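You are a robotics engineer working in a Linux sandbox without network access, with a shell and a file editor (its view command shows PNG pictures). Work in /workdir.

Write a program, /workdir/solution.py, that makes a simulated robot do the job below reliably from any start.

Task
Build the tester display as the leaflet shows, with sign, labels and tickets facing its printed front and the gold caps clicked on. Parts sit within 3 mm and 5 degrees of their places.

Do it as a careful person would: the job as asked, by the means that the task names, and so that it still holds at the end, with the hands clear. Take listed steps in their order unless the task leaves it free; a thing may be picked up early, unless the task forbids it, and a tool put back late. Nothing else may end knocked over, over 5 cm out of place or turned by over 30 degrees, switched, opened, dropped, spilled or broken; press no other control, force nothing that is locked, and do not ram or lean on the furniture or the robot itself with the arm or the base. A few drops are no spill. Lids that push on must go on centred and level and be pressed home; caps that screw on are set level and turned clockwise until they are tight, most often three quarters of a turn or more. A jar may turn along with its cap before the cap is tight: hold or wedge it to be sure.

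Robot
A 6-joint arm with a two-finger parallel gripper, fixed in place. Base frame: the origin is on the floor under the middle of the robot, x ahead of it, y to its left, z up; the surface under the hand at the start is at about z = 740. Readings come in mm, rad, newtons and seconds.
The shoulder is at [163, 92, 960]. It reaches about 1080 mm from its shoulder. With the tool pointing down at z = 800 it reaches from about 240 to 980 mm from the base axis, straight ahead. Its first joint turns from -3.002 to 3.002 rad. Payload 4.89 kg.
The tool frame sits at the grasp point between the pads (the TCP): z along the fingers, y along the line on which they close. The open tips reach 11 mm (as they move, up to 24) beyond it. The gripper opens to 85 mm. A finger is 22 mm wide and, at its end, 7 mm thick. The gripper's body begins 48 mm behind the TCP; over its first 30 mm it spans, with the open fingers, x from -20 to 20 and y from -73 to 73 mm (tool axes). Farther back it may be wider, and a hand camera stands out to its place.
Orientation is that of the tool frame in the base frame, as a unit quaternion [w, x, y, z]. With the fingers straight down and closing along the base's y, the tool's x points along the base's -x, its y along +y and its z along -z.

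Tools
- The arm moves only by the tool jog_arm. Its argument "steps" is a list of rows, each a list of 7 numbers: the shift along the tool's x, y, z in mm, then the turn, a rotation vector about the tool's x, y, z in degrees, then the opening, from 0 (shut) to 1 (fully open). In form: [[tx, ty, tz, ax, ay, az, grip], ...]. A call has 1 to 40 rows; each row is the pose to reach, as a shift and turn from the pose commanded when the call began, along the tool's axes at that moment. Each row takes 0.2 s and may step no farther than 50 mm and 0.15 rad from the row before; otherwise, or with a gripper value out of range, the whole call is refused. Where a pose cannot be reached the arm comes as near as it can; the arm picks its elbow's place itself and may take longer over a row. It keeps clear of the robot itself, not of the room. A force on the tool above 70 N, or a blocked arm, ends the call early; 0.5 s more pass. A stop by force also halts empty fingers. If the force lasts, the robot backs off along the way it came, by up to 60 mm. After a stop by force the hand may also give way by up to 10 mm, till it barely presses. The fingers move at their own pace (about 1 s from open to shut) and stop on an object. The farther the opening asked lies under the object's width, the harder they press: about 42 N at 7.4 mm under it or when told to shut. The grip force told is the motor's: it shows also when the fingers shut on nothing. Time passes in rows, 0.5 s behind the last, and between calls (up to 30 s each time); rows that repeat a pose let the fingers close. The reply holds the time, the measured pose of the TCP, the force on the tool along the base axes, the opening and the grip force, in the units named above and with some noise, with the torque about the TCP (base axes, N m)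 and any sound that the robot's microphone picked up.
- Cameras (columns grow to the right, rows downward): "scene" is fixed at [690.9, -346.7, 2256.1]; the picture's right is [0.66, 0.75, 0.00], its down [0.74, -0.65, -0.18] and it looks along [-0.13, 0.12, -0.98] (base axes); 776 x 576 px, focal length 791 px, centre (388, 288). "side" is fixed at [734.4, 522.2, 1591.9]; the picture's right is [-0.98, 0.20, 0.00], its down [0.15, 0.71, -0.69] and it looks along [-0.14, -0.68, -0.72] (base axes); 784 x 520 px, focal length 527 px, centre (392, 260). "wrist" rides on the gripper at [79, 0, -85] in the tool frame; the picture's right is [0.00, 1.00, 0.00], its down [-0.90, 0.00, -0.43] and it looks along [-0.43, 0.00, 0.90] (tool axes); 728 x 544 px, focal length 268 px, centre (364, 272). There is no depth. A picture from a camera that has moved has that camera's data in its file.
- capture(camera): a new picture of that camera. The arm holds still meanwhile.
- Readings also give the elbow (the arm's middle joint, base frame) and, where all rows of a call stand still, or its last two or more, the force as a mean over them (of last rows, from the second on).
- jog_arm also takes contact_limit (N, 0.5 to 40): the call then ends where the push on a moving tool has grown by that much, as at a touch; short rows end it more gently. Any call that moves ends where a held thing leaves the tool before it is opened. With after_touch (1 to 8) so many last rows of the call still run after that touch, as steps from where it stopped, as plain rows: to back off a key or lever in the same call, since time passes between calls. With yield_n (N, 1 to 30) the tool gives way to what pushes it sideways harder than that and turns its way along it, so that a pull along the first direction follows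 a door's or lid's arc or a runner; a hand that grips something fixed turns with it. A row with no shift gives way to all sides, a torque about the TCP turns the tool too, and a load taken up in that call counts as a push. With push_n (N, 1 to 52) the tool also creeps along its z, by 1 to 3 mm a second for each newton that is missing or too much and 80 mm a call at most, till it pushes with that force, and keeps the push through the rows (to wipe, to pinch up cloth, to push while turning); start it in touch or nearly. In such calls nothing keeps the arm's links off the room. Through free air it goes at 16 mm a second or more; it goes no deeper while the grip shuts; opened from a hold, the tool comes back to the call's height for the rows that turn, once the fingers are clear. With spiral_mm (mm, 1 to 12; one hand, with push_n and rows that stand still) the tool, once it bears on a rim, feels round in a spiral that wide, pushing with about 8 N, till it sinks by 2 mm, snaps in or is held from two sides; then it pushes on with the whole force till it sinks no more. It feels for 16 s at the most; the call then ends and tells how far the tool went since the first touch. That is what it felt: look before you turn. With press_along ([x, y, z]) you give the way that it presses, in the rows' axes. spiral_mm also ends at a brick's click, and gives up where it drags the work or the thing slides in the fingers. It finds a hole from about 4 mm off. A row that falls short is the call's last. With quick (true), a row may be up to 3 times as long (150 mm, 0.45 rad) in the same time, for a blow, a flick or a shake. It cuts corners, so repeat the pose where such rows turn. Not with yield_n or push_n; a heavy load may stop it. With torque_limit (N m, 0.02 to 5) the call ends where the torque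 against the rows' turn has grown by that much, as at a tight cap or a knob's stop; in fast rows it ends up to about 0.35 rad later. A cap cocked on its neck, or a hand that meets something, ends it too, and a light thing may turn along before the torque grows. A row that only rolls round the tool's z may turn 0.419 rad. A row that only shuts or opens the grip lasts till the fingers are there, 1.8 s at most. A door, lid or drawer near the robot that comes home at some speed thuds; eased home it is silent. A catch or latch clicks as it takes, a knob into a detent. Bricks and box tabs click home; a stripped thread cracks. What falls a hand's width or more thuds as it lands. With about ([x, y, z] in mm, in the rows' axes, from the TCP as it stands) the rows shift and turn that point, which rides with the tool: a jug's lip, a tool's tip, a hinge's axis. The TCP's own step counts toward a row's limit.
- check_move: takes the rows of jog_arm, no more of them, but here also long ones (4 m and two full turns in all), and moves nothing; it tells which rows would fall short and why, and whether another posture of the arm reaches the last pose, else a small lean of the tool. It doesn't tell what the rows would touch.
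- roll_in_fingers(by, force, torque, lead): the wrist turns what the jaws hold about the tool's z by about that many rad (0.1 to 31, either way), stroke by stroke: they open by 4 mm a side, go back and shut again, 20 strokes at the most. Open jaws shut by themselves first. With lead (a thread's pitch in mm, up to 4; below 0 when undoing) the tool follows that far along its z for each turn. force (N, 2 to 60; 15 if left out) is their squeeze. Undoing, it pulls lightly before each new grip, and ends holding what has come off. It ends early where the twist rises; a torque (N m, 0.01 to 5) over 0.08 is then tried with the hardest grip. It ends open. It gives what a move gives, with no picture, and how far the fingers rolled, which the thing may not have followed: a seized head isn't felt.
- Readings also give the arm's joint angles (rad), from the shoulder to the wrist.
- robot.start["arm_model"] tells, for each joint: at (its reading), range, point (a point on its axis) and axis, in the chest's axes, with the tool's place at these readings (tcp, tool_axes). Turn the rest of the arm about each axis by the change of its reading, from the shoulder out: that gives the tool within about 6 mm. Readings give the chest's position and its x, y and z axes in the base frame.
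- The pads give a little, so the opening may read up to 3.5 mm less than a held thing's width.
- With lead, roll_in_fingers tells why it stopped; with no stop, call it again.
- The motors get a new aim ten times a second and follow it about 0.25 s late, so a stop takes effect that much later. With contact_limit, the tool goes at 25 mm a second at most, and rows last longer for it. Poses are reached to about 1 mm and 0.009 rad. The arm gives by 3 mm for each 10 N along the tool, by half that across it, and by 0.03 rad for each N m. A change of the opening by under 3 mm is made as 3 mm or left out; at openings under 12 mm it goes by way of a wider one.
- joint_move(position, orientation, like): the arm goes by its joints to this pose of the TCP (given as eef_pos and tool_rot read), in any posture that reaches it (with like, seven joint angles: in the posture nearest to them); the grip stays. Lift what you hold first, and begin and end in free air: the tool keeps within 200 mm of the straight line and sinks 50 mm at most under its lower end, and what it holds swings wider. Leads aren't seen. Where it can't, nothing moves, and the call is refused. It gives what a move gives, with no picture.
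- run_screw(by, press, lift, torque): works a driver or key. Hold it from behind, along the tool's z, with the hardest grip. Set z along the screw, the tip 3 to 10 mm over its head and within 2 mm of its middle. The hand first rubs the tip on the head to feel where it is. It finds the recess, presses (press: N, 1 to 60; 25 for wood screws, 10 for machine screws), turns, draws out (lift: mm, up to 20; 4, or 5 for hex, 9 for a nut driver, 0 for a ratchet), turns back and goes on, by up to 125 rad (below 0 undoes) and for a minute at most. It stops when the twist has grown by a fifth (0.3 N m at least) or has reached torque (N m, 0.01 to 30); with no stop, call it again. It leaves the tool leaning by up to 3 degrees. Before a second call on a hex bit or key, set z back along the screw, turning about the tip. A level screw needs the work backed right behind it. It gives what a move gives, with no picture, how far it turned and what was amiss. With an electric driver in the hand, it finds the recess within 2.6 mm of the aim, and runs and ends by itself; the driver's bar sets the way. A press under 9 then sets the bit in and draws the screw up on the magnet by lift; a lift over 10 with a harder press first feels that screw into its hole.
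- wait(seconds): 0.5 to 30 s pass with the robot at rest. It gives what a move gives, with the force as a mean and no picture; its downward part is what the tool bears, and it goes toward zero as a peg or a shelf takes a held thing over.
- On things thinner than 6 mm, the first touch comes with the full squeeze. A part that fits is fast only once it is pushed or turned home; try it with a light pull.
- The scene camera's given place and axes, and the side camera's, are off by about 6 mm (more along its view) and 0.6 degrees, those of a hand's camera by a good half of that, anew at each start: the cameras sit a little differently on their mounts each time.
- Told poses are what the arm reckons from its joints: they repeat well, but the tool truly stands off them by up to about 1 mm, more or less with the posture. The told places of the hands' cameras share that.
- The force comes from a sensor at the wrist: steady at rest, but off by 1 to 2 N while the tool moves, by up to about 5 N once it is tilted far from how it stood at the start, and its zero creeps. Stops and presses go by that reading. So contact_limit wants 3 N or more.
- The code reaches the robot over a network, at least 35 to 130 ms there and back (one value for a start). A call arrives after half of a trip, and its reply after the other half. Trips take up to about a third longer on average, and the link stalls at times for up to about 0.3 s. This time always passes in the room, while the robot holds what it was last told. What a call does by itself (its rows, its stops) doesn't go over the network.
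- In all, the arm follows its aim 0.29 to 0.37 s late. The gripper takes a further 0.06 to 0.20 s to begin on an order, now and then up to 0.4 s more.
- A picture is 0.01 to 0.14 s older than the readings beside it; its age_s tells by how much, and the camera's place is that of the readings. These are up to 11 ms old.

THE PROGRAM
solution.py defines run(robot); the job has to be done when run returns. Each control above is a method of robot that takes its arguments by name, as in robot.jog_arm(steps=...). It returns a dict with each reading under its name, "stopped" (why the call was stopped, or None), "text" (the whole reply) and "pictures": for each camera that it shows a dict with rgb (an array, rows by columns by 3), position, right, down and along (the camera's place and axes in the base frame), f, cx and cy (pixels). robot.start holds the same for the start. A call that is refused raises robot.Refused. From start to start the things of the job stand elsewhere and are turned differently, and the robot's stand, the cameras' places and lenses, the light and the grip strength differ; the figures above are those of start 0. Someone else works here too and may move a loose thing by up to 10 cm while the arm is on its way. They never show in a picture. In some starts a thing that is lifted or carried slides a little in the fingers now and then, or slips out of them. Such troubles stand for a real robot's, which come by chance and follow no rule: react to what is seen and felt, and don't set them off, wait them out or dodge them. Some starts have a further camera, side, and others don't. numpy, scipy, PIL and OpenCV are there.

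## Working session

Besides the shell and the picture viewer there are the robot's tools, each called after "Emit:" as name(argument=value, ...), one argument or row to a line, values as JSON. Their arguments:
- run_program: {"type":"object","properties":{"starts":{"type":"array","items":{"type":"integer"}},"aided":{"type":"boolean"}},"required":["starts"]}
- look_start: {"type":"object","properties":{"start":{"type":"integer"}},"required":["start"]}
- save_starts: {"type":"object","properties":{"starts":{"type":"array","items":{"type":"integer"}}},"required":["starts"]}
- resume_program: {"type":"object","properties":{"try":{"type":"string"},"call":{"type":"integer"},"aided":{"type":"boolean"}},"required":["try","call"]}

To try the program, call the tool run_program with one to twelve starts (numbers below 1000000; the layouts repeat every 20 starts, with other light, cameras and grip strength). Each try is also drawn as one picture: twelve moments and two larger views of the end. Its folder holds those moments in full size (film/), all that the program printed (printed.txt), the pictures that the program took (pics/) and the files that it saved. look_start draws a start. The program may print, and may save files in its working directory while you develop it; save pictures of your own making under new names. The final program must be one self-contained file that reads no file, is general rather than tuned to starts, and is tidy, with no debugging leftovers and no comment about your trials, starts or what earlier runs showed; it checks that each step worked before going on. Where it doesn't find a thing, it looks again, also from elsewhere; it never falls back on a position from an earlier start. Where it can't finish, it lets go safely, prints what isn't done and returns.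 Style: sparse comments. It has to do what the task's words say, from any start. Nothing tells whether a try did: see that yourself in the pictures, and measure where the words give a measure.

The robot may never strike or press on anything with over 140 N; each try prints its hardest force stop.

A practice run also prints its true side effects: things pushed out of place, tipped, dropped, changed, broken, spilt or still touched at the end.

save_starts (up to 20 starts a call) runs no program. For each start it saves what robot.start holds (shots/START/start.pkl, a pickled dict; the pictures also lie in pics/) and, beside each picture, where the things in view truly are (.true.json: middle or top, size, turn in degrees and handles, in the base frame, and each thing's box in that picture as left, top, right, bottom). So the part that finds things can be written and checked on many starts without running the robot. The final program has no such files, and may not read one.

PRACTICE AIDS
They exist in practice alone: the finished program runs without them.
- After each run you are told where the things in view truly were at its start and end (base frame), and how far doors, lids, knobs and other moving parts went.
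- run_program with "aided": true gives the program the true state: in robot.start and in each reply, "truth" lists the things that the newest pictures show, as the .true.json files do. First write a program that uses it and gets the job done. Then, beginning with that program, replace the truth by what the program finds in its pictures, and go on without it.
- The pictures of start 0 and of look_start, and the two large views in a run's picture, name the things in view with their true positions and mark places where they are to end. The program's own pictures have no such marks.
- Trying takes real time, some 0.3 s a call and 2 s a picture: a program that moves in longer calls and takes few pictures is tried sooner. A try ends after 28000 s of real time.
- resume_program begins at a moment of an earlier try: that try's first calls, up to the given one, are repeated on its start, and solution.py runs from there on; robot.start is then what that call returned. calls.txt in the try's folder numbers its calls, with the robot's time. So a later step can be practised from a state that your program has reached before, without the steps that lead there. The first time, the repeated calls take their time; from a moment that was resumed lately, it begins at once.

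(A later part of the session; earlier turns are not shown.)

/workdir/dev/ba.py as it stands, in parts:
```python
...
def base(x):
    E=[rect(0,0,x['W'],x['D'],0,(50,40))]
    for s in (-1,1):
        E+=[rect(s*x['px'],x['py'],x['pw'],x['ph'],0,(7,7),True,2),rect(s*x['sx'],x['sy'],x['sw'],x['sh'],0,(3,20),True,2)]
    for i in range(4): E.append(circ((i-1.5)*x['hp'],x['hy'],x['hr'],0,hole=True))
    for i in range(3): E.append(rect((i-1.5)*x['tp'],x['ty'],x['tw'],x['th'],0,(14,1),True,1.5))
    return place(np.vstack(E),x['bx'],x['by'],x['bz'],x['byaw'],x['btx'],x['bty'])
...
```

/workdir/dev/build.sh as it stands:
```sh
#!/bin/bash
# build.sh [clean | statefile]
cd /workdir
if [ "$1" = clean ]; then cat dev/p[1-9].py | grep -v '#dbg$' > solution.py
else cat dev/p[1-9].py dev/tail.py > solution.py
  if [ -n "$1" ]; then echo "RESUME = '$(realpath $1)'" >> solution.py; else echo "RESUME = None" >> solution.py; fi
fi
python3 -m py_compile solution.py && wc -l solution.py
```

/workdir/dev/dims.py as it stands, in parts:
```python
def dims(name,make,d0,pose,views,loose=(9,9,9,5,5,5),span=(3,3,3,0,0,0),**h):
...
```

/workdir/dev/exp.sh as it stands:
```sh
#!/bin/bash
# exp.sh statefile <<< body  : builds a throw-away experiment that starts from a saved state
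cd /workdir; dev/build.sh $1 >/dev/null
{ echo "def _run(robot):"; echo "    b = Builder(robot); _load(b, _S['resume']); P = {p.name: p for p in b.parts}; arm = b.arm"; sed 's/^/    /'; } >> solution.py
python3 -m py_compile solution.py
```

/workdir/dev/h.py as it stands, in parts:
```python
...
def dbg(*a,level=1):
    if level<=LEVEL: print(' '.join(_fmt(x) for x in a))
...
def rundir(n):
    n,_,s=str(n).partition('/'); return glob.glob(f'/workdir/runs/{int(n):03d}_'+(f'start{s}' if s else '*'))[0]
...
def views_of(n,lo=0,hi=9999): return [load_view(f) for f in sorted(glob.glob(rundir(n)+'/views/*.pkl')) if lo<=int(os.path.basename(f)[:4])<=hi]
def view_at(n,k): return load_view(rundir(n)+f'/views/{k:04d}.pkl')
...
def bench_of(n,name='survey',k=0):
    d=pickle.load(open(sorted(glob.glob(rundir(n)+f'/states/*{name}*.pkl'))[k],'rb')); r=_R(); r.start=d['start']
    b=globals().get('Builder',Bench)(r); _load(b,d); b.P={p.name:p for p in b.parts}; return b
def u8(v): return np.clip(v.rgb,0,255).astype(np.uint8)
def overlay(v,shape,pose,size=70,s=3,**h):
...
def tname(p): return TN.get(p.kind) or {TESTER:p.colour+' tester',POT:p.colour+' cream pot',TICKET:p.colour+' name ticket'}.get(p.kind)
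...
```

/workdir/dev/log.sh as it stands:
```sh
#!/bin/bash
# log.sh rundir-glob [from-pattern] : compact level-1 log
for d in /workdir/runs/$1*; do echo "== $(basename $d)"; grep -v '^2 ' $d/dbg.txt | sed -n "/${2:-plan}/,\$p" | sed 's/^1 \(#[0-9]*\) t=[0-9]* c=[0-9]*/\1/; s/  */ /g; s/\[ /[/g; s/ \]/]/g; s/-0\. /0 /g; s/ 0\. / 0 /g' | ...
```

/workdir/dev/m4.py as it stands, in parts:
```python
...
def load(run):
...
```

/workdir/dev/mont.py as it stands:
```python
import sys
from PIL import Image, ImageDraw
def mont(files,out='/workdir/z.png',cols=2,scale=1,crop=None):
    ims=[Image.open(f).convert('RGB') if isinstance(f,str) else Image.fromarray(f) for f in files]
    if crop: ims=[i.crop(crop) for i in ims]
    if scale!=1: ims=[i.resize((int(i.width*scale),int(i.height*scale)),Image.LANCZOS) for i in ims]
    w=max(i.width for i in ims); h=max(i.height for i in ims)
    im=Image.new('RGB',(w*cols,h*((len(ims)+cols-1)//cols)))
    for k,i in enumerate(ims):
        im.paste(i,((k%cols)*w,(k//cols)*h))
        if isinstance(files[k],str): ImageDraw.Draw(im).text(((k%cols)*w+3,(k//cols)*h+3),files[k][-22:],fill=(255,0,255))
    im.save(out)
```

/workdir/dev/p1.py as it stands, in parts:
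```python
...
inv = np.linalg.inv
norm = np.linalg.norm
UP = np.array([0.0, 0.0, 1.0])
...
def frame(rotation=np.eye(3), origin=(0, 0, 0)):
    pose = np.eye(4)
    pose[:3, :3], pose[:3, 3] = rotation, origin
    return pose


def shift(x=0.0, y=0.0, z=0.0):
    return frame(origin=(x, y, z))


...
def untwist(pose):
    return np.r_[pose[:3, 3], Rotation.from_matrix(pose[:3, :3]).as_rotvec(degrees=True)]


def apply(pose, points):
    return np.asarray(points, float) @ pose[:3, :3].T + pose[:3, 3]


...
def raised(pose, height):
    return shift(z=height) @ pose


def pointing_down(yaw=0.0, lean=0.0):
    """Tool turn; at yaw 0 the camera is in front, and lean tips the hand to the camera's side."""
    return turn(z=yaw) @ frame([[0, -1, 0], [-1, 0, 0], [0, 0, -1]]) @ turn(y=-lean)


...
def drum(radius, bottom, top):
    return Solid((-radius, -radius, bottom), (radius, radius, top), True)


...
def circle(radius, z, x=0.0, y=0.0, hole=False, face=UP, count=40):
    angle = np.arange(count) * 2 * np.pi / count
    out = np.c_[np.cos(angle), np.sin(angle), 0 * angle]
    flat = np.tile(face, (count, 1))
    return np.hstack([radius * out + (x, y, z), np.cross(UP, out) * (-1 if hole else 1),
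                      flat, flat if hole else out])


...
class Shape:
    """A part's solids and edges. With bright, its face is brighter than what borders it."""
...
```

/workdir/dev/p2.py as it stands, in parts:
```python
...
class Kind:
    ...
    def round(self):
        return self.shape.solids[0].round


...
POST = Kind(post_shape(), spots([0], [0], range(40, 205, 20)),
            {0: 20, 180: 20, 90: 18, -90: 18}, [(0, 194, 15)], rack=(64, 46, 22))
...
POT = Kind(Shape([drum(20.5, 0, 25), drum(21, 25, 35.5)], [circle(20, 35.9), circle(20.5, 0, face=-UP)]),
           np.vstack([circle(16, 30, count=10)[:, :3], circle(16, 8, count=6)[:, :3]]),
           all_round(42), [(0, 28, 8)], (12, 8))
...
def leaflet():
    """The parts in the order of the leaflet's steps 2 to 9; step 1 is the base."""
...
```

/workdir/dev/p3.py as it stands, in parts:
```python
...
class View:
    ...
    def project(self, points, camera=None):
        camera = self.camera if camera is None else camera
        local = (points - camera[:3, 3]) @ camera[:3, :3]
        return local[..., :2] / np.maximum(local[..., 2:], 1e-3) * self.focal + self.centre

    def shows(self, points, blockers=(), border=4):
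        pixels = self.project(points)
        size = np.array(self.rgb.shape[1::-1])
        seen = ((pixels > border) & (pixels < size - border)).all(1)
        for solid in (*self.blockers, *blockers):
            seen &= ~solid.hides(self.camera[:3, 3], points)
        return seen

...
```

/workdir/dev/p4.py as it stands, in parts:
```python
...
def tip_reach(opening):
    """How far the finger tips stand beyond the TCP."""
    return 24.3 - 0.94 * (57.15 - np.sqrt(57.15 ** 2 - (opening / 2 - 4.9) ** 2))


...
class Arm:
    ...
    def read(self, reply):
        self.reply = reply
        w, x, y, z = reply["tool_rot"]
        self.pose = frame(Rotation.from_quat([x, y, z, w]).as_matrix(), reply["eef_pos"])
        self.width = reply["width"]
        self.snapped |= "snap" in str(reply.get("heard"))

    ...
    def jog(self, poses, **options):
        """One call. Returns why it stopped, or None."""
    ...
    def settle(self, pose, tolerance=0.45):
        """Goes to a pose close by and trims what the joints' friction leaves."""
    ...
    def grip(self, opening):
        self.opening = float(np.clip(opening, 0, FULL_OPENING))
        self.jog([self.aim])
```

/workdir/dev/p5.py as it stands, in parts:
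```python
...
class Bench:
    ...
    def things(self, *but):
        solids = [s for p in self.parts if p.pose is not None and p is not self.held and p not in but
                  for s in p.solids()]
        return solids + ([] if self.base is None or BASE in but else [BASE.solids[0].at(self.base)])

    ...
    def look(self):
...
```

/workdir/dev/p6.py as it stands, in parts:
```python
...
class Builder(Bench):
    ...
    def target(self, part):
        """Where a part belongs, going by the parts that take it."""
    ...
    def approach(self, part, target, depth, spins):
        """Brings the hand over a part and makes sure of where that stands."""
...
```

View /tmp/a.png

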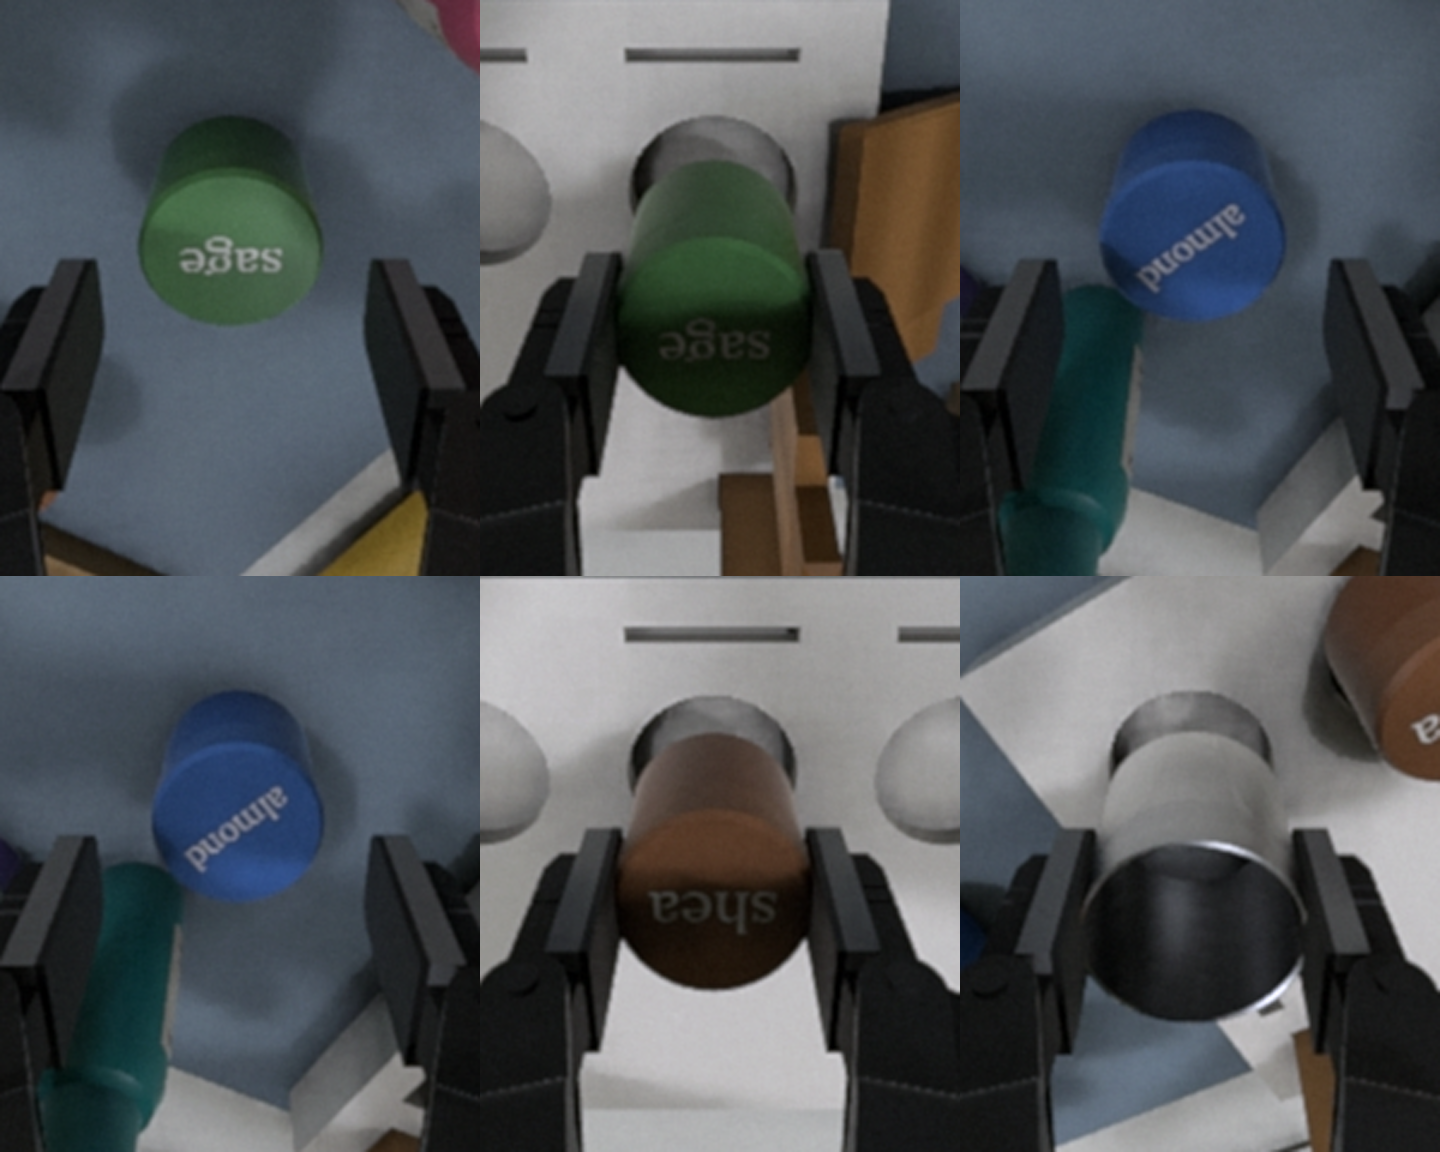

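```bash
cd /workdir
ls runs/015_start7/states | tr '\n' ' '; dev/exp.sh runs/015_start7/states/0214_before_blue_pot.pkl <<'E'
part = P["blue pot"]
grasp = b.approach(part, b.target(part), 8, (0,))
tool = part.pose @ grasp.tool
arm.settle(raised(tool, 10)); arm.settle(tool)
for cmd in (44, 43, 42, 41, 40, 39, 38, 37, 36, 35):
    arm.grip(cmd); arm.jog([arm.aim]*3)
    print(cmd, arm.width, arm.reply["grip_force"], arm.reply["force"], arm.reply.get("heard"))
    if cmd in (41, 38): b.look()
    arm.grip(52)
E
```

```text
0030_before_left_post.pkl 0041_inspected_left_post.pkl 0047_before_right_post.pkl 0058_inspected_right_post.pkl 0067_before_sign.pkl 0083_inspected_sign.pkl 0095_before_left_cap.pkl 0110_inspected_left_cap.pkl 0119_before_right_cap.pkl 0134_inspected_right_cap.pkl 0141_before_left_support.pkl 0153_inspected_left_support.pkl 0159_before_right_support.pkl 0185_before_green_pot.pkl 0204_inspected_green_pot.pkl 0214_before_blue_pot.pkl 0241_before_blue_pot.pkl 0268_before_blue_pot.pkl 0298_before_brown_pot.pkl 0313_inspected_brown_pot.pkl 0320_before_steel_cup.pkl 0329_inspected_steel_cup.pkl 0363_before_green_ticket.pkl 0377_inspected_green_ticket.pkl 0403_before_blue_ticket.pkl 0418_inspected_blue_ticket.pkl 0425_before_brown_ticket.pkl 0440_inspected_brown_ticket.pkl 
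```

Emit:
resume_program(
  try="015_start7",
  call=214,
  aided=true,
)

```text
start 7: the program ran to its end; ended at 466 s after 37 calls; force stops 0; side effects: none; picture: runs/016_start7/film.png
truly, at the start (base frame, mm): shelf support middle [822.0, 107.0, 796.0], turned -135.0 degrees; grooved post middle [889.0, 40.0, 862.0], turned -135.0 degrees; shelf support middle [779.0, 65.0, 796.0], turned -135.0 degrees; grooved post middle [846.0, -2.0, 862.0], turned -135.0 degrees; display shelf middle [467.0, -172.0, 758.0], turned -129.0 degrees; header sign middle [908.0, -113.0, 797.0], turned -135.0 degrees; pink tester middle [454.0, -557.0, 793.0], turned -127.0 degrees; teal tester middle [525.0, -468.0, 793.0], turned 140.0 degrees; orange tester middle [408.0, -603.0, 793.0], turned -120.0 degrees; purple tester middle [500.0, -511.0, 793.0], turned -141.0 degrees; green cream pot middle [399.0, -501.0, 767.0], turned 81.0 degrees; green name ticket middle [302.0, -363.0, 767.0], turned -135.0 degrees; blue cream pot middle [486.0, -426.0, 767.0], turned -67.0 degrees; blue name ticket middle [249.0, -416.0, 767.0], turned -135.0 degrees; brown cream pot middle [339.0, -422.0, 767.0], turned -93.0 degrees; brown name ticket middle [355.0, -310.0, 767.0], turned -135.0 degrees
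truly, at the end (base frame, mm): shelf support middle [746.0, -160.0, 769.0], turned -135.0 degrees; grooved post middle [627.0, -408.0, 866.0], turned 45.0 degrees; shelf support middle [751.0, -214.0, 800.0], turned -135.0 degrees; grooved post middle [779.0, -256.0, 866.0], turned -134.0 degrees; display shelf middle [467.0, -172.0, 758.0], turned -129.0 degrees; header sign middle [703.0, -332.0, 951.0], turned -135.0 degrees; pink tester middle [454.0, -557.0, 793.0], turned -127.0 degrees; teal tester middle [525.0, -468.0, 793.0], turned 140.0 degrees; orange tester middle [408.0, -603.0, 793.0], turned -120.0 degrees; purple tester middle [500.0, -511.0, 793.0], turned -141.0 degrees; green cream pot middle [693.0, -185.0, 785.0], turned -134.0 degrees; green name ticket middle [302.0, -363.0, 767.0], turned -135.0 degrees; blue cream pot middle [486.0, -426.0, 767.0], turned -67.0 degrees; blue name ticket middle [249.0, -416.0, 767.0], turned -135.0 degrees; brown cream pot middle [339.0, -422.0, 767.0], turned -93.0 degrees; brown name ticket middle [355.0, -310.0, 767.0], turned -135.0 degrees
44 44.0 0.0 [0.2, 0.6, -0.6] None
43 42.8 0.0 [0.2, 0.7, -0.3] None
42 42.5 0.2 [0.4, 0.8, 0.1] None
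41 41.9 1.1 [0.3, 1.0, -0.1] None
40 41.5 3.4 [0.1, 1.2, 0.0] None
39 41.2 7.8 [0.5, 0.6, 0.3] None
38 41.2 8.9 [0.6, 0.5, 3.2] None
37 40.9 12.9 [0.6, 0.4, -0.8] None
36 40.3 14.1 [0.3, 0.1, -0.2] None
35 39.7 14.7 [0.3, 0.9, 3.5] None
```

```bash
cd /workdir && ls runs/015_start0/pics | sed -n '20,32p' | tr '\n' ' '; grep -A3 "^2 #16[5-7]" runs/015_start7/dbg.txt | cut -c1-150 | head -6;  grep "^2 #16[6-8]" runs/015_start0/dbg.txt | cut -c1-150; cat > /tmp/a.py <<'E'
exec(open('dev/h.py').read())
ims=[]
for r,k in (('15/0',169),('15/7',168)):
    ims.append(u8(view_at(r,k)))
    f=[f for f in sorted(glob.glob(rundir(r)+'/pics/*scene.png'))][-0 if 0 else 0:]
    print(f[:3])
    T=pickle.load(open(rundir(r)+f'/truth/{k+1:04d}.pkl','rb'))
    print([t for t in T if 'support' in t['name']])
mont(ims,'/tmp/a.png',cols=2)
E
python3 /tmp/a.py
```

```text
017_wrist.png 020_wrist.json 020_wrist.png 024_wrist.json 024_wrist.png 027_wrist.json 027_wrist.png 029_wrist.json 029_wrist.png 032_wrist.json 032_wrist.png 034_wrist.json 034_wrist.png 2 #165 t=327 c=53   jog 1 {} [-0.07 -0.1  -0.23 -0.23 -0.14  0.12] [0.30 0.30 -0.10] 8.10 26.20 None 
1 #165 t=327 c=53 gripped 8.10 [0.30 0.30 -0.10] [-0.17 -0.06 -0.32 -0.2  -0.11  0.13]
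2 #166 t=329 c=53   jog 6 {} [ 0.11 -0.27  0.43 -0.2  -0.11  0.13] [0.40 0.60 -1.00] 8.10 26.40 None 
2 #166 t=329 c=53  travel 0.12 26 [113.68  79.37 119.55] [18.00 7.91]
2 #167 t=332 c=53   jog 26 {} [ 0.  0.  0. -0. -0. -0.] [0.30 0.80 0.00] 0.00 20.50 stopped in row 14: the held thing left the tool; the commanded pos
1 #167 t=332 c=53 TROUBLE a move stopped (stopped in row 14: the held thing left the tool; the commanded pose is now the measured one) 0.00
2 #166 t=316 c=50   jog 1 {} [-0.13 -0.01 -0.32 -0.34  0.14  0.08] [0.10 0.10 0.70] 8.10 41.60 None 
2 #167 t=318 c=50   jog 6 {} [ 0.13 -0.36 -0.09 -0.28  0.19  0.08] [0.10 0.30 0.00] 8.10 41.90 None 
2 #167 t=318 c=50  travel 0.12 24 [112.67  84.03 119.41] [18.00 8.92]
2 #168 t=320 c=50   jog 24 {} [-0. -0. -0.  0.  0.  0.] [0.60 0.00 0.30] 0.00 33.50 stopped in row 9: the held thing left the tool; the commanded pose
['/workdir/runs/015_start0/pics/000_scene.png', '/workdir/runs/015_start0/pics/199_scene.png', '/workdir/runs/015_start0/pics/265_scene.png']
[{'name': 'shelf support', 'centre': [715.0, -178.0, 800.0], 'size': [8.0, 58.0, 86.0], 'yaw': -135.0, 'tilt': 0, 'foot_top_z': [757.0, 843.0]}, {'name': 'shelf support', 'centre': [767.0, -8.0, 778.0], 'size': [8.0, 58.0, 86.0], 'yaw': -138.0, 'tilt': 90, 'foot_top_z': [749.0, 807.0]}]
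['/workdir/runs/015_start7/pics/000_scene.png', '/workdir/runs/015_start7/pics/198_scene.png', '/workdir/runs/015_start7/pics/258_scene.png']
[{'name': 'shelf support', 'centre': [746.0, -160.0, 769.0], 'size': [8.0, 58.0, 86.0], 'yaw': -135.0, 'tilt': 90, 'foot_top_z': [749.0, 788.0]}, {'name': 'shelf support', 'centre': [751.0, -214.0, 800.0], 'size': [8.0, 58.0, 86.0], 'yaw': -135.0, 'tilt': 0, 'foot_top_z': [757.0, 843.0]}]
```

View /tmp/a.png

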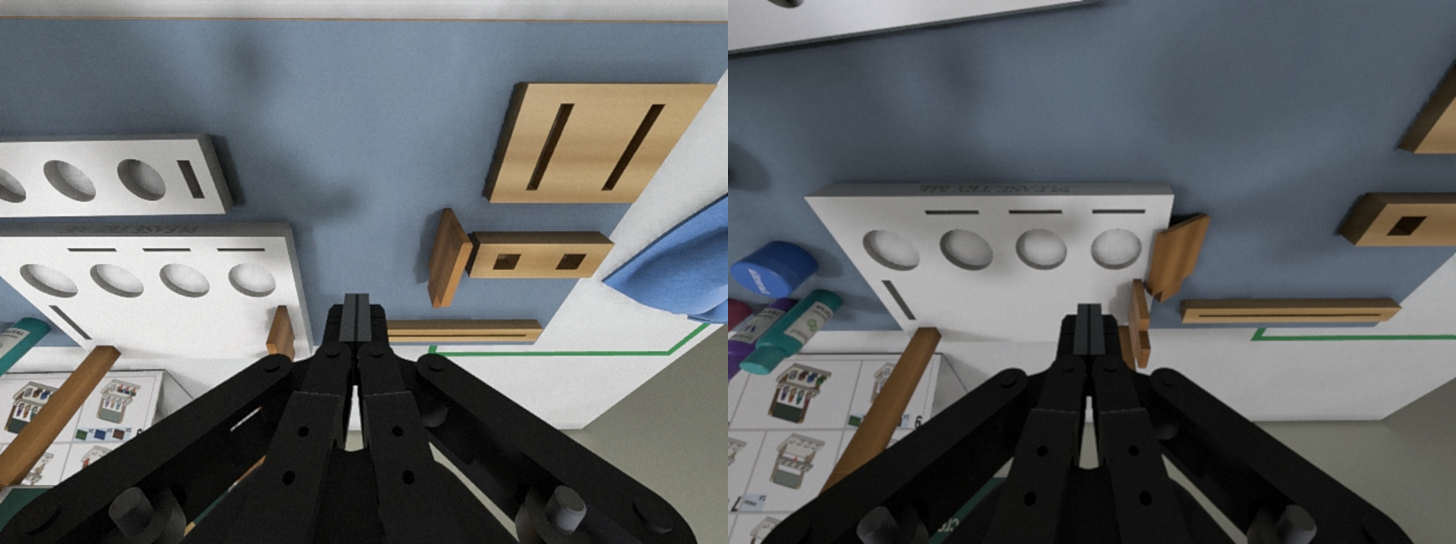

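```bash
cd /workdir
for s in 2 8; do W=135 dev/log.sh 015_start$s "SEEN left post" | grep -v "groove\| base \|located\|plate\|gripped\|descent" | head -42; done; W=120 dev/log.sh 015_start1 "SEEN sign" | grep -v "groove\| base \|located\|plate" | head -18
```

```text
== 015_start2
#59 SEEN left post [0.26 0.16 -1.77 -0.15 -0.01 0.17] 0.93
#60 plan right post [90 0 0 0] 0.90
#62 hover [0.3 -0.32 -0.15 0 0. -0.59] 0.95 [0.94]
#73 in hand [0.18 0.83 0.03 -0.14 0.05 0.04] 0.92 wide [0.53 0.81 -0.14 -0.09 0.82 0.04] 0.89 18.10
#78 SEEN right post [-0.21 0.36 -1.21 0.19 0.02 0.07] 1.00
#79 plan sign [90 0 0 0] 0.00
#85 hover [1.41 0.44 -0.55 0 0 -0.01] 0.76 [0.82 0.68]
#95 in hand [0.7 0.44 -0.22 0.05 0.18 0.22] 0.83 wide [1.31 0.3 -10.74 -0.04 -4.83 0.32] 0.89 2.80
#95 host left post [0.24 0.11 -1.77 -0.4 -1.13 -0.17] 0.89
#95 host right post [-0.1 0.28 -1.32 0.03 -0.09 -0.43] 0.89
#99 sign entry 0.00 True 67.77 [-0.30 -0.20 -0.60] 0.04
#104 sign entry 0.70 True 66.16 [-0.50 -0.10 -0.50] 0.01
#108 sign entry 1.40 True 65.06 [-0.40 -0.10 -0.10] -0.04
#112 sign entry 0.70 True 64.87 [-0.20 -0.20 -0.40] -0.01
#118 sign entry 0.00 True 64.36 [-0.10 -0.40 -0.50] 0.01
#122 in hand [0.32 0.16 -0.09 -0.08 -0.01 -0.03] 0.59 wide [1.62 0.07 -4.32 0.01 -5.51 0.1] 0.87 2.80
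#122 SLID
#122 host left post [0.22 0.05 -1.77 -0.44 -1.2 -0.44] 0.91
#122 host right post [-0.07 0.23 -1.45 0.05 -0.09 -0.67] 0.93
#124 in hand [-0.03 0.02 -0.01 -0.15 -0.01 -0.04] 0.84 wide [-0.6 0 -2.19 -0.19 -0.01 -0.04] 0.87 2.80
#124 host left post [0.21 0.02 -1.77 -0.44 -1.05 -0.68] 0.89
#124 host right post [-0.06 0.19 -1.54 0.02 -0.18 -0.7] 0.90
#128 sign entry 0.00 False 55.55 [-0.50 0.00 -0.60] -0.01
#129 sign down True 4.24 [-0.40 0.00 0.90] 0.07
#132 in hand [-0.03 0 -0.01 -0.07 0.01 -0.02] 0.55 wide [-1.42 0.02 -1.27 -0.14 -0.77 -0.04] 0.91 2.80
#132 SLID
#132 host left post [0.2 0 -1.77 -0.44 -0.96 -0.84] 0.88
#132 host right post [-0.05 0.16 -1.64 0.05 -0.15 -0.63] 0.87
#136 sign entry 0.00 False 55.82 [-0.30 0.40 -0.30] 0.00
#137 sign down True 4.80 [-0.40 0.20 0.40] 0.01
#138 TROUBLE the sign doesn't go in 2.80
== 015_start8
#60 SEEN left post [-0.21 -0.01 -0.25 -0.06 -0.04 -0.07] 0.95
#61 plan right post [90 40 0 0] 12.60
#63 hover [-0.44 0.08 0.1 0 0 0.27] 0.99 [0.99]
#73 in hand [0.31 -0.2 -0.24 0.1 0.38 -0.07] 0.96 wide [0.92 -0.21 -0.86 0.1 0.14 -0.07] 0.96 18.00
#78 SEEN right post [0.17 0.03 -0.18 0 0.11 -0.02] 0.96
#79 plan sign [-90 -35 25 0] 13.83
#84 hover [-0.41 0.52 -0.37 0 0 0.04] 0.89 [0.85 0.95]
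#91 in hand [0.16 -0.23 -0.01 0.02 0.08 -0.07] 0.82 wide [0.55 -0.12 3.64 0.06 1.62 -0.12] 0.95 2.80
#91 SLID
#91 host left post [-0.22 -0.03 -0.31 -0.06 -0.06 -0.35] 0.97
#91 host right post [0.17 0.03 -0.18 0 0.11 -0.02] 0.00
#93 in hand [-0.03 0 0.02 0 -0.01 -0.] 0.95 wide [-0.58 0.02 1.85 0.02 0.73 -0.] 0.95 2.80
#93 host left post [-0.24 -0.06 -0.35 -0.07 -0.05 -0.57] 0.99
#93 host right post [0.17 0.03 -0.18 0 0.11 -0.02] 0.00
#97 sign entry 0.00 True 62.16 [-0.60 0.80 0.90] -0.08
#104 sign entry -0.70 False 56.72 [-0.60 0.10 0.30] -0.01
#105 sign down False -2.40 [-1.00 -0.30 3.20] 0.30
#108 in hand [0 0.02 0.01 0 0 -0.03] 0.95 wide [0.12 0.02 1.49 0.01 0.12 -0.02] 0.93 2.80
#108 host left post [-0.24 -0.06 -0.37 -0.05 -0.01 -0.09] 0.99
#108 host right post [0.17 0.03 -0.18 0 0.11 -0.02] 0.00
#112 sign entry 0.00 True 62.76 [-0.40 -0.10 1.10] -0.06
#119 sign entry -0.70 True 62.56 [-0.60 -0.20 0.60] -0.01
#123 sign entry -1.40 False 55.78 [-1.10 0.40 0.20] 0.00
#124 sign down False -4.92 [-1.00 0.00 0.20] 0.02
#127 in hand [-0.31 0.02 0.07 -0.01 -0.17 -0.02] 0.95 wide [0.04 0.02 1.61 0 -0.25 -0.01] 0.93 2.80
#127 host left post [-0.26 -0.09 -0.43 -0.03 0.04 0.03] 0.98
#127 host right post [0.17 0.03 -0.18 0 0.11 -0.02] 0.00
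#131 sign entry 0.00 True 61.48 [-0.20 0.40 0.80] -0.06
#138 sign entry -0.70 True 61.15 [-0.80 0.40 0.70] -0.08
#142 sign entry -1.40 False 56.42 [-0.90 0.60 0.30] -0.13
#146 sign entry -2.10 False 55.62 [-0.60 0.50 0.20] -0.06
#147 sign down False -5.18 [-1.00 -0.10 0.00] 0.04
#148 TROUBLE the sign doesn't go in 2.80
== 015_start1
#88 SEEN sign [0.58 -0.45 -1.05 -0.06 -0.1 0.05] 0.86
#89 plan left cap [80 0 0 0] 0.97
#92 hover [0.13 0.3 -0.03 0 0. 0.] 0.95 [0.95]
#99 gripped 24.80 [-0.10 0.20 0.00] [-0.24 0.25 -0.6 0.29 -0.15 -0.05]
#102 in hand [-0.05 0.2 0.22 -0.04 -0.03 0.] 0.92 wide [-0.41 0.2 0.79 -0.02 -0.51 0.] 0.85 24.80
#102 host left post [0.03 0.07 -1.48 -0.08 -1.31 -0.3] 0.69
#107 descent [0.00 0.00] True 10.05 [-0.30 -0.20 -0.60] [-0.01 -0.03 0.01] None [0.22 -0.55 -10.05 0.25 -0.11 0.03]
#111 descent [0.80 0.00] True 9.95 [0.00 -0.90 0.00] [0.11 0.01 0.00] None [0.58 0.04 -9.95 0.25 -0.11 0.03]
#114 descent [0.40 0.69] True 9.75 [0.10 -0.50 -0.30] [0.04 0.03 0.00] None [0.13 -0.4 -9.75 -0.25 -0.03 0.03]
#120 descent [-0.40 0.69] True 9.55 [-0.20 -0.10 0.10] [-0.02 -0.02 0.00] None [-0.05 -0.73 -9.55 -0.25 -0.03 0.03]
#124 descent [-0.80 0.00] True 9.65 [0.30 -0.10 -0.40] [-0.01 0.06 0.00] None [0.44 -0.23 -9.65 0.11 -0.03 0.03]
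#127 descent [-0.40 -0.69] True 9.75 [-0.10 -0.70 -0.80] [0.08 -0.01 -0.01] None [-0.1 -0.12 -9.75 0.11 -0.03 0.03]
#130 descent [0.40 -0.69] True 9.85 [0.10 0.00 -0.40] [-0.01 0.03 -0.01] None [0.08 -0.65 -9.85 0.11 -0.03 0.03]
#133 in hand [-0.08 0 0.04 -0.01 -0.01 0.] 0.77 wide [-0.09 -0.01 0.13 0 -0.78 -0.] 0.77 24.80
#133 host left post [0.03 0.06 -1.42 0.01 -0.05 -0.55] 0.69
#135 descent [0.00 0.00] True 2.11 [-0.10 -0.50 0.30] [0.05 -0.02 -0.01] None [0.19 0.02 -2.11 0.13 -0.16 0.04]
#136 click None [0.20 -0.10 22.50]
```

```bash
cd /workdir && cat > dev/slides.py <<'E'
"""true slides between grip and first in-hand view: slides.py run"""
exec(open('dev/h.py').read())
import re
def poses(d):
    o={}
    for m in re.finditer(r'#(\d+) (?:.*\n)*?eef_pos: (.*)\ntool_rot: (.*)',open(d+'/texts.txt').read()):
        w,x,y,z=eval(m[3]); o[int(m[1])]=frame(Rotation.from_quat([x,y,z,w]).as_matrix(),eval(m[2]))
    return o
for d in sorted(glob.glob(f'/workdir/runs/{int(sys.argv[1]):03d}_*')):
    P=poses(d); L=[l.split() for l in open(d+'/dbg.txt') if l[:2]=='1 ']; out=[]; g=None
    for l in L:
        k=int(l[1][1:])
        if l[4]=='plan': name=' '.join(l[5:7]) if l[6][0]!='[' else l[5]
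        if l[4]=='hover': hv=k
        if l[4]=='gripped': g=k
        if l[4:6]==['in','hand'] and l[6]!='facing' and g:
            part=[p for p in leaflet() if p.name==name][0]; tn=tname(part)
            A=[t for t in pickle.load(open(d+f'/truth/{hv:04d}.pkl','rb')) if t['name']==tn]
            B=[t for t in pickle.load(open(d+f'/truth/{k:04d}.pkl','rb')) if t['name']==tn]
            T=P[max(j for j in P if j<k)]
            if A and B:
                a=min(A,key=lambda t:norm(t['centre']-P[g][:3,3])); b=min(B,key=lambda t:norm(t['centre']-T[:3,3]))
                e=apply(inv(T),b['centre'])-apply(inv(P[g]),a['centre'])
                w=re.search(r'\] (\S+) wide \[(.*?)\] (\S+)',' '.join(l)); ww=np.array(w[2].split(),float)
                if norm(e)>1.6 or b['tilt']>1 or norm(ww[[0,2,4]])>3.5: out.append(f"  #{k} {name}: true {e.round(1)} tilt {a['tilt']}>{b['tilt']} | wide {ww[[0,2,4]].round(1)} {w[1]}>{w[3]}")
            g=None
    print(os.path.basename(d)); print('\n'.join(out))
E
python3 dev/slides.py 15
```

```text
015_start0
  #204 green pot: true [-0.9  0.8  0.1] tilt 0>0 | wide [-2.9  5.  -7.6] 0.31>0.70
  #229 blue pot: true [-0.8 -1.2 -0.4] tilt 15>4 | wide [-5.6  7.8  0.3] 0.39>0.59
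015_start1
  #58 right post: true [-1.6 -2.2  1.9] tilt 0>0 | wide [ -4.8 -12.5   2.2] 0.66>0.65
  #322 green pot: true [-0.6 -1.9  0.2] tilt 0>0 | wide [-3.9  5.7 -7.1] 0.38>0.72
  #447 brown pot: true [-0.4 -0.9 -0.1] tilt 0>0 | wide [-5.7  8.2 -3.6] 0.39>0.74
  #566 brown ticket: true [ 0.5 -0.3 -0.4] tilt 0>1 | wide [-2.8  3.9  0.5] 0.70>0.70
015_start2
  #44 left post: true [-0.5  0.1  1.9] tilt 0>0 | wide [-0.6  4.2  1.4] 0.51>0.74
  #95 sign: true [-0.1  0.9 -0. ] tilt 3>0 | wide [  1.3 -10.7  -4.8] 0.83>0.89
015_start3
  #46 left post: true [-0.8  0.4 -0.7] tilt 0>0 | wide [-1.2  3.1  1.6] 0.78>0.85
  #102 sign: true [0.3 0.3 0.1] tilt 3>0 | wide [ 4.6 -2.2 -7.5] 0.90>0.93
  #163 left support: true [-0.6 -0.2 -0.2] tilt 0>0 | wide [3.3 0.2 5.9] 0.79>0.71
  #483 green ticket: true [1.  1.3 0.1] tilt 0>1 | wide [-0.6  1.6 -0.8] 0.69>0.80
015_start4
  #94 sign: true [-0.3  0.9 -0.1] tilt 3>0 | wide [-2.3 -5.  -4.5] 0.90>0.67
  #299 purple tester: true [ 1.   0.9 -0.7] tilt 0>1 | wide [ 6.  -0.3 -6.3] 0.80>0.63
  #397 blue pot: true [-0.3  1.2  0. ] tilt 17>4 | wide [-2.8  4.1 -0.7] 0.41>0.73
  #418 blue pot: true [-0.5 -0.8  0.2] tilt 0>0 | wide [-1.5  3.2 -3.3] 0.40>0.66
015_start5
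  #443 brown pot: true [-0.2 -0.9  0.2] tilt 0>1 | wide [-6.4  8.4 -3.3] 0.32>0.71
  #492 green ticket: true [-0.2 -1.  -0.4] tilt 0>0 | wide [-3.5  1.5  4.4] 0.62>0.82
015_start7
  #41 left post: true [-0.7  0.5 -0.5] tilt 0>1 | wide [-2.2  2.6  1.5] 0.64>0.74
  #58 right post: true [ 0.6  0.6 -0.9] tilt 0>0 | wide [-2.1  2.2  1.9] 0.62>0.64
  #202 green pot: true [-0.3  0.2 -0.2] tilt 0>0 | wide [-0.2  1.5 -3.6] 0.23>0.54
  #311 brown pot: true [ 0.5 -0.9 -0.3] tilt 0>0 | wide [ -5.6   8.5 -10.4] 0.30>0.72
  #375 green ticket: true [ 0.8 -0.6  2.1] tilt 0>4 | wide [ 2.3  7.5 -9.8] 0.49>0.93
015_start8
  #91 sign: true [-0.  -0.7 -0.4] tilt 3>0 | wide [0.6 3.6 1.6] 0.82>0.95
```

```bash
cd /workdir && cat dev/dims.py; cat > /tmp/a.py <<'E'
exec(open('dev/h.py').read())
ims=[]
for run,k in (('15/7',311),('15/5',443),('15/1',322)):
    v=view_at(run,k)
    tool=shift(0,0,28)@pointing_down(0,0)@shift(z=8-tip_reach(42))
    pose=v.tool@inv(tool)
    ims.append(overlay(v,POT.shape,pose,size=0,s=4)[245*4:395*4,304*4:424*4])
for run,k,n in (('15/1',102,'left post'),('15/2',95,'left post'),('14/3',90,'left post')):
    v=view_at(run,k); b=bench_of(run,'inspected_sign')
    pose=b.base@b.P[n].place
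    c=v.project(apply(pose,[(0,0,190)]))[0].astype(int); c=np.clip(c,[60,75],[668,469])
    ims.append(overlay(v,POST.shape,pose,size=0,s=4)[(c[1]-75)*4:(c[1]+75)*4,(c[0]-60)*4:(c[0]+60)*4])
mont(ims,'/tmp/a.png',cols=3)
E
python3 /tmp/a.py
```

```text
def dims(name,make,d0,pose,views,loose=(9,9,9,5,5,5),span=(3,3,3,0,0,0),**h):
    d=np.array(d0,float); pose,q=fit(make(*d),pose,views,span,loose,**h)
    for it in range(7):
        reach=2.5 if it<3 else 1.3
        T=[Trace(v,make(*d),pose,4,**h) for v in views]; J=[];O=[];S=[]
        for t in T:
            if not len(t.points): continue
            cols=[]
            for k in range(len(d)):
                e=d.copy(); e[k]+=.01; P=make(*e).outline(apply(inv(pose),t.view.camera[:3,3]))[0]
                nn=P[((t.points[:,None]-P[None])**2).sum(2).argmin(1)]
                cols.append(np.clip(((t.view.project(apply(pose,nn))-t.pixels)*t.normals).sum(1)/.01,-5,5))
            J.append(np.c_[t.jacobian(pose,pose),np.array(cols).T]); o,s=t.nearest(reach); O.append(o); S.append(s)
        J=np.vstack(J);O=np.hstack(O);S=np.hstack(S); st=np.zeros(J.shape[1]); K=np.diag(np.r_[1/np.maximum(loose,1e-4)**2,np.ones(len(d))*.3])
        for _ in range(5):
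            w=S**2/(1+(3*(O-J@st)/reach)**2); st=np.linalg.solve(J.T*w@J+K,J.T*w@O)
        pose=pose@twist(st[:6]); d+=st[6:]
    print(name,'dims',d,'share',[round(float(fit(make(*d),pose,[v],[0]*6,[0]*6,**h)[1]),2) for v in views])
    return pose,make(*d)
```

View /tmp/a.png

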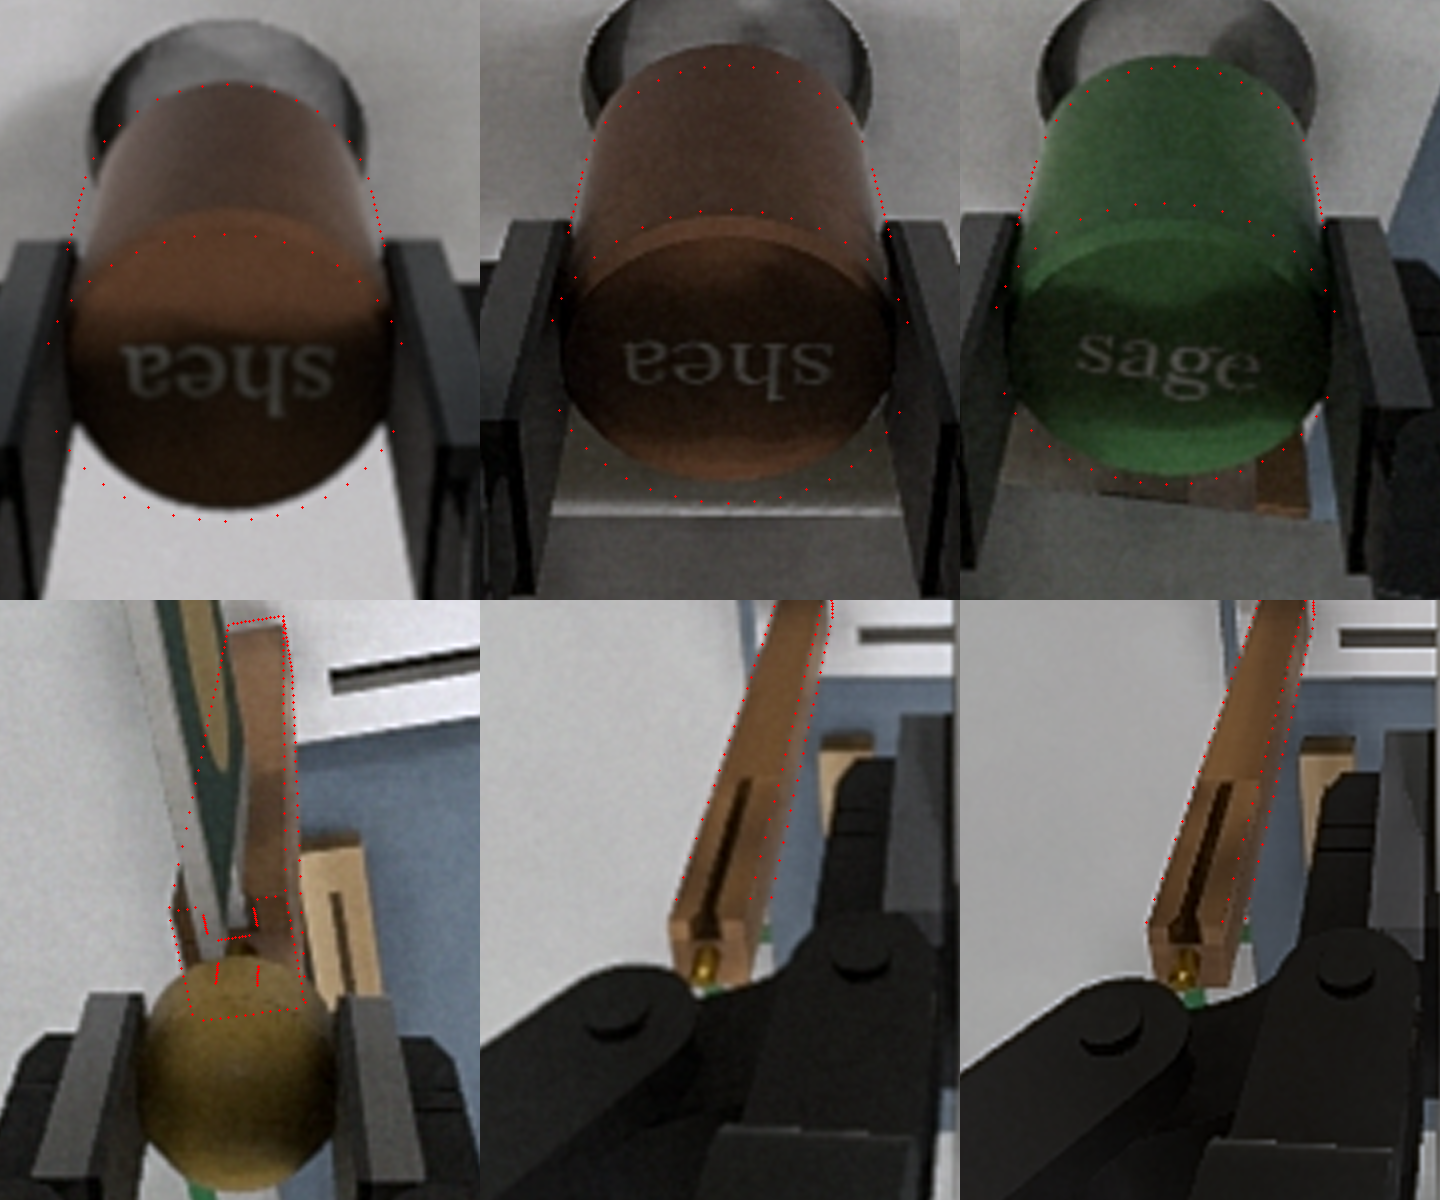

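```bash
cd /workdir && cat > /tmp/a.py <<'E'
exec(open('dev/h.py').read()); exec(open('dev/dims.py').read())
def pot(r,rt,h2,h,rb): return Shape([drum(r,1,h2)],[circle(rt,h),circle(r,h2),circle(rb,0,face=-UP)])
def cup(r,h,rb): return Shape([drum(r,0,h)],[circle(r,h,count=80),circle(rb,0,face=-UP)])
ims=[]
for run,n,st in (('15/7','blue pot','before_blue_pot'),('15/5','brown pot','before_brown_pot'),('15/3','blue pot','before_blue_pot'),('15/3','steel cup','before_steel'),('15/5','steel cup','before_steel')):
    b=bench_of(run,st); p=b.P[n]
    k=int(os.path.basename(sorted(glob.glob(rundir(run)+f'/states/*{st}*'))[0])[:4])
    V=views_of(run,0,k+5); 
    V=sorted([v for v in V if v.shows(p.pose[None,:3,3]+10*UP,b.things(p))[0]],key=lambda v:norm(v.camera[:3,3]-p.pose[:3,3]))[:6]
    for v in V: v.camera=v.told@b.error
    if 'pot' in n: pose,sh=dims(n,pot,(20.3,19,34,36,20),p.pose,V,loose=(9,9,0,0,0,0),span=(3,3,0,0,0,0),blockers=b.things(p))
    else: pose,sh=dims(n,cup,(20.5,45.4,20.5),p.pose,V,loose=(9,9,0,0,0,0),span=(3,3,0,0,0,0),blockers=b.things(p))
    print(untwist(inv(p.pose)@pose)[:3],[round(norm(v.camera[:3,3]-p.pose[:3,3])) for v in V])
    ims.append(overlay(V[0],sh,pose,size=55,s=4))
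v=views_of(16)[-1]; b=bench_of('15/7','before_blue_pot'); ims.append(overlay(v,pot(20.3,19,34,36,20),b.P['blue pot'].pose,size=55,s=4))
mont(ims,'/tmp/a.png',cols=3)
E
python3 /tmp/a.py
```

```text
blue pot dims [20.18 20.12 35.47 35.44 20.41] share [0.62, 0.83, 0.83, 0.88, 0.93, 0.95]
[-0.12 -0.16  0.  ] [177, 182, 310, 329, 332, 339]
brown pot dims [21.13 19.95 34.76 36.96 20.74] share [0.78, 0.81, 0.8, 0.83, 0.8, 0.83]
[-0.11  0.48  0.  ] [149, 149, 149, 150, 150, 150]
blue pot dims [21.11 20.06 34.82 36.37 18.95] share [0.85, 0.97, 0.82, 0.86, 0.97, 0.79]
[0.07 0.06 0.  ] [173, 266, 291, 339, 349, 354]
steel cup dims [21.15 41.84 22.5 ] share [0.76, 0.8, 0.79, 0.75, 0.77, 0.72]
[-0.37  1.23 -0.  ] [149, 149, 149, 149, 149, 150]
steel cup dims [20.46 44.81 21.2 ] share [0.67, 0.62, 0.7, 0.66, 0.6, 0.59]
[-0.54 -0.2  -0.  ] [146, 147, 148, 148, 148, 153]
```

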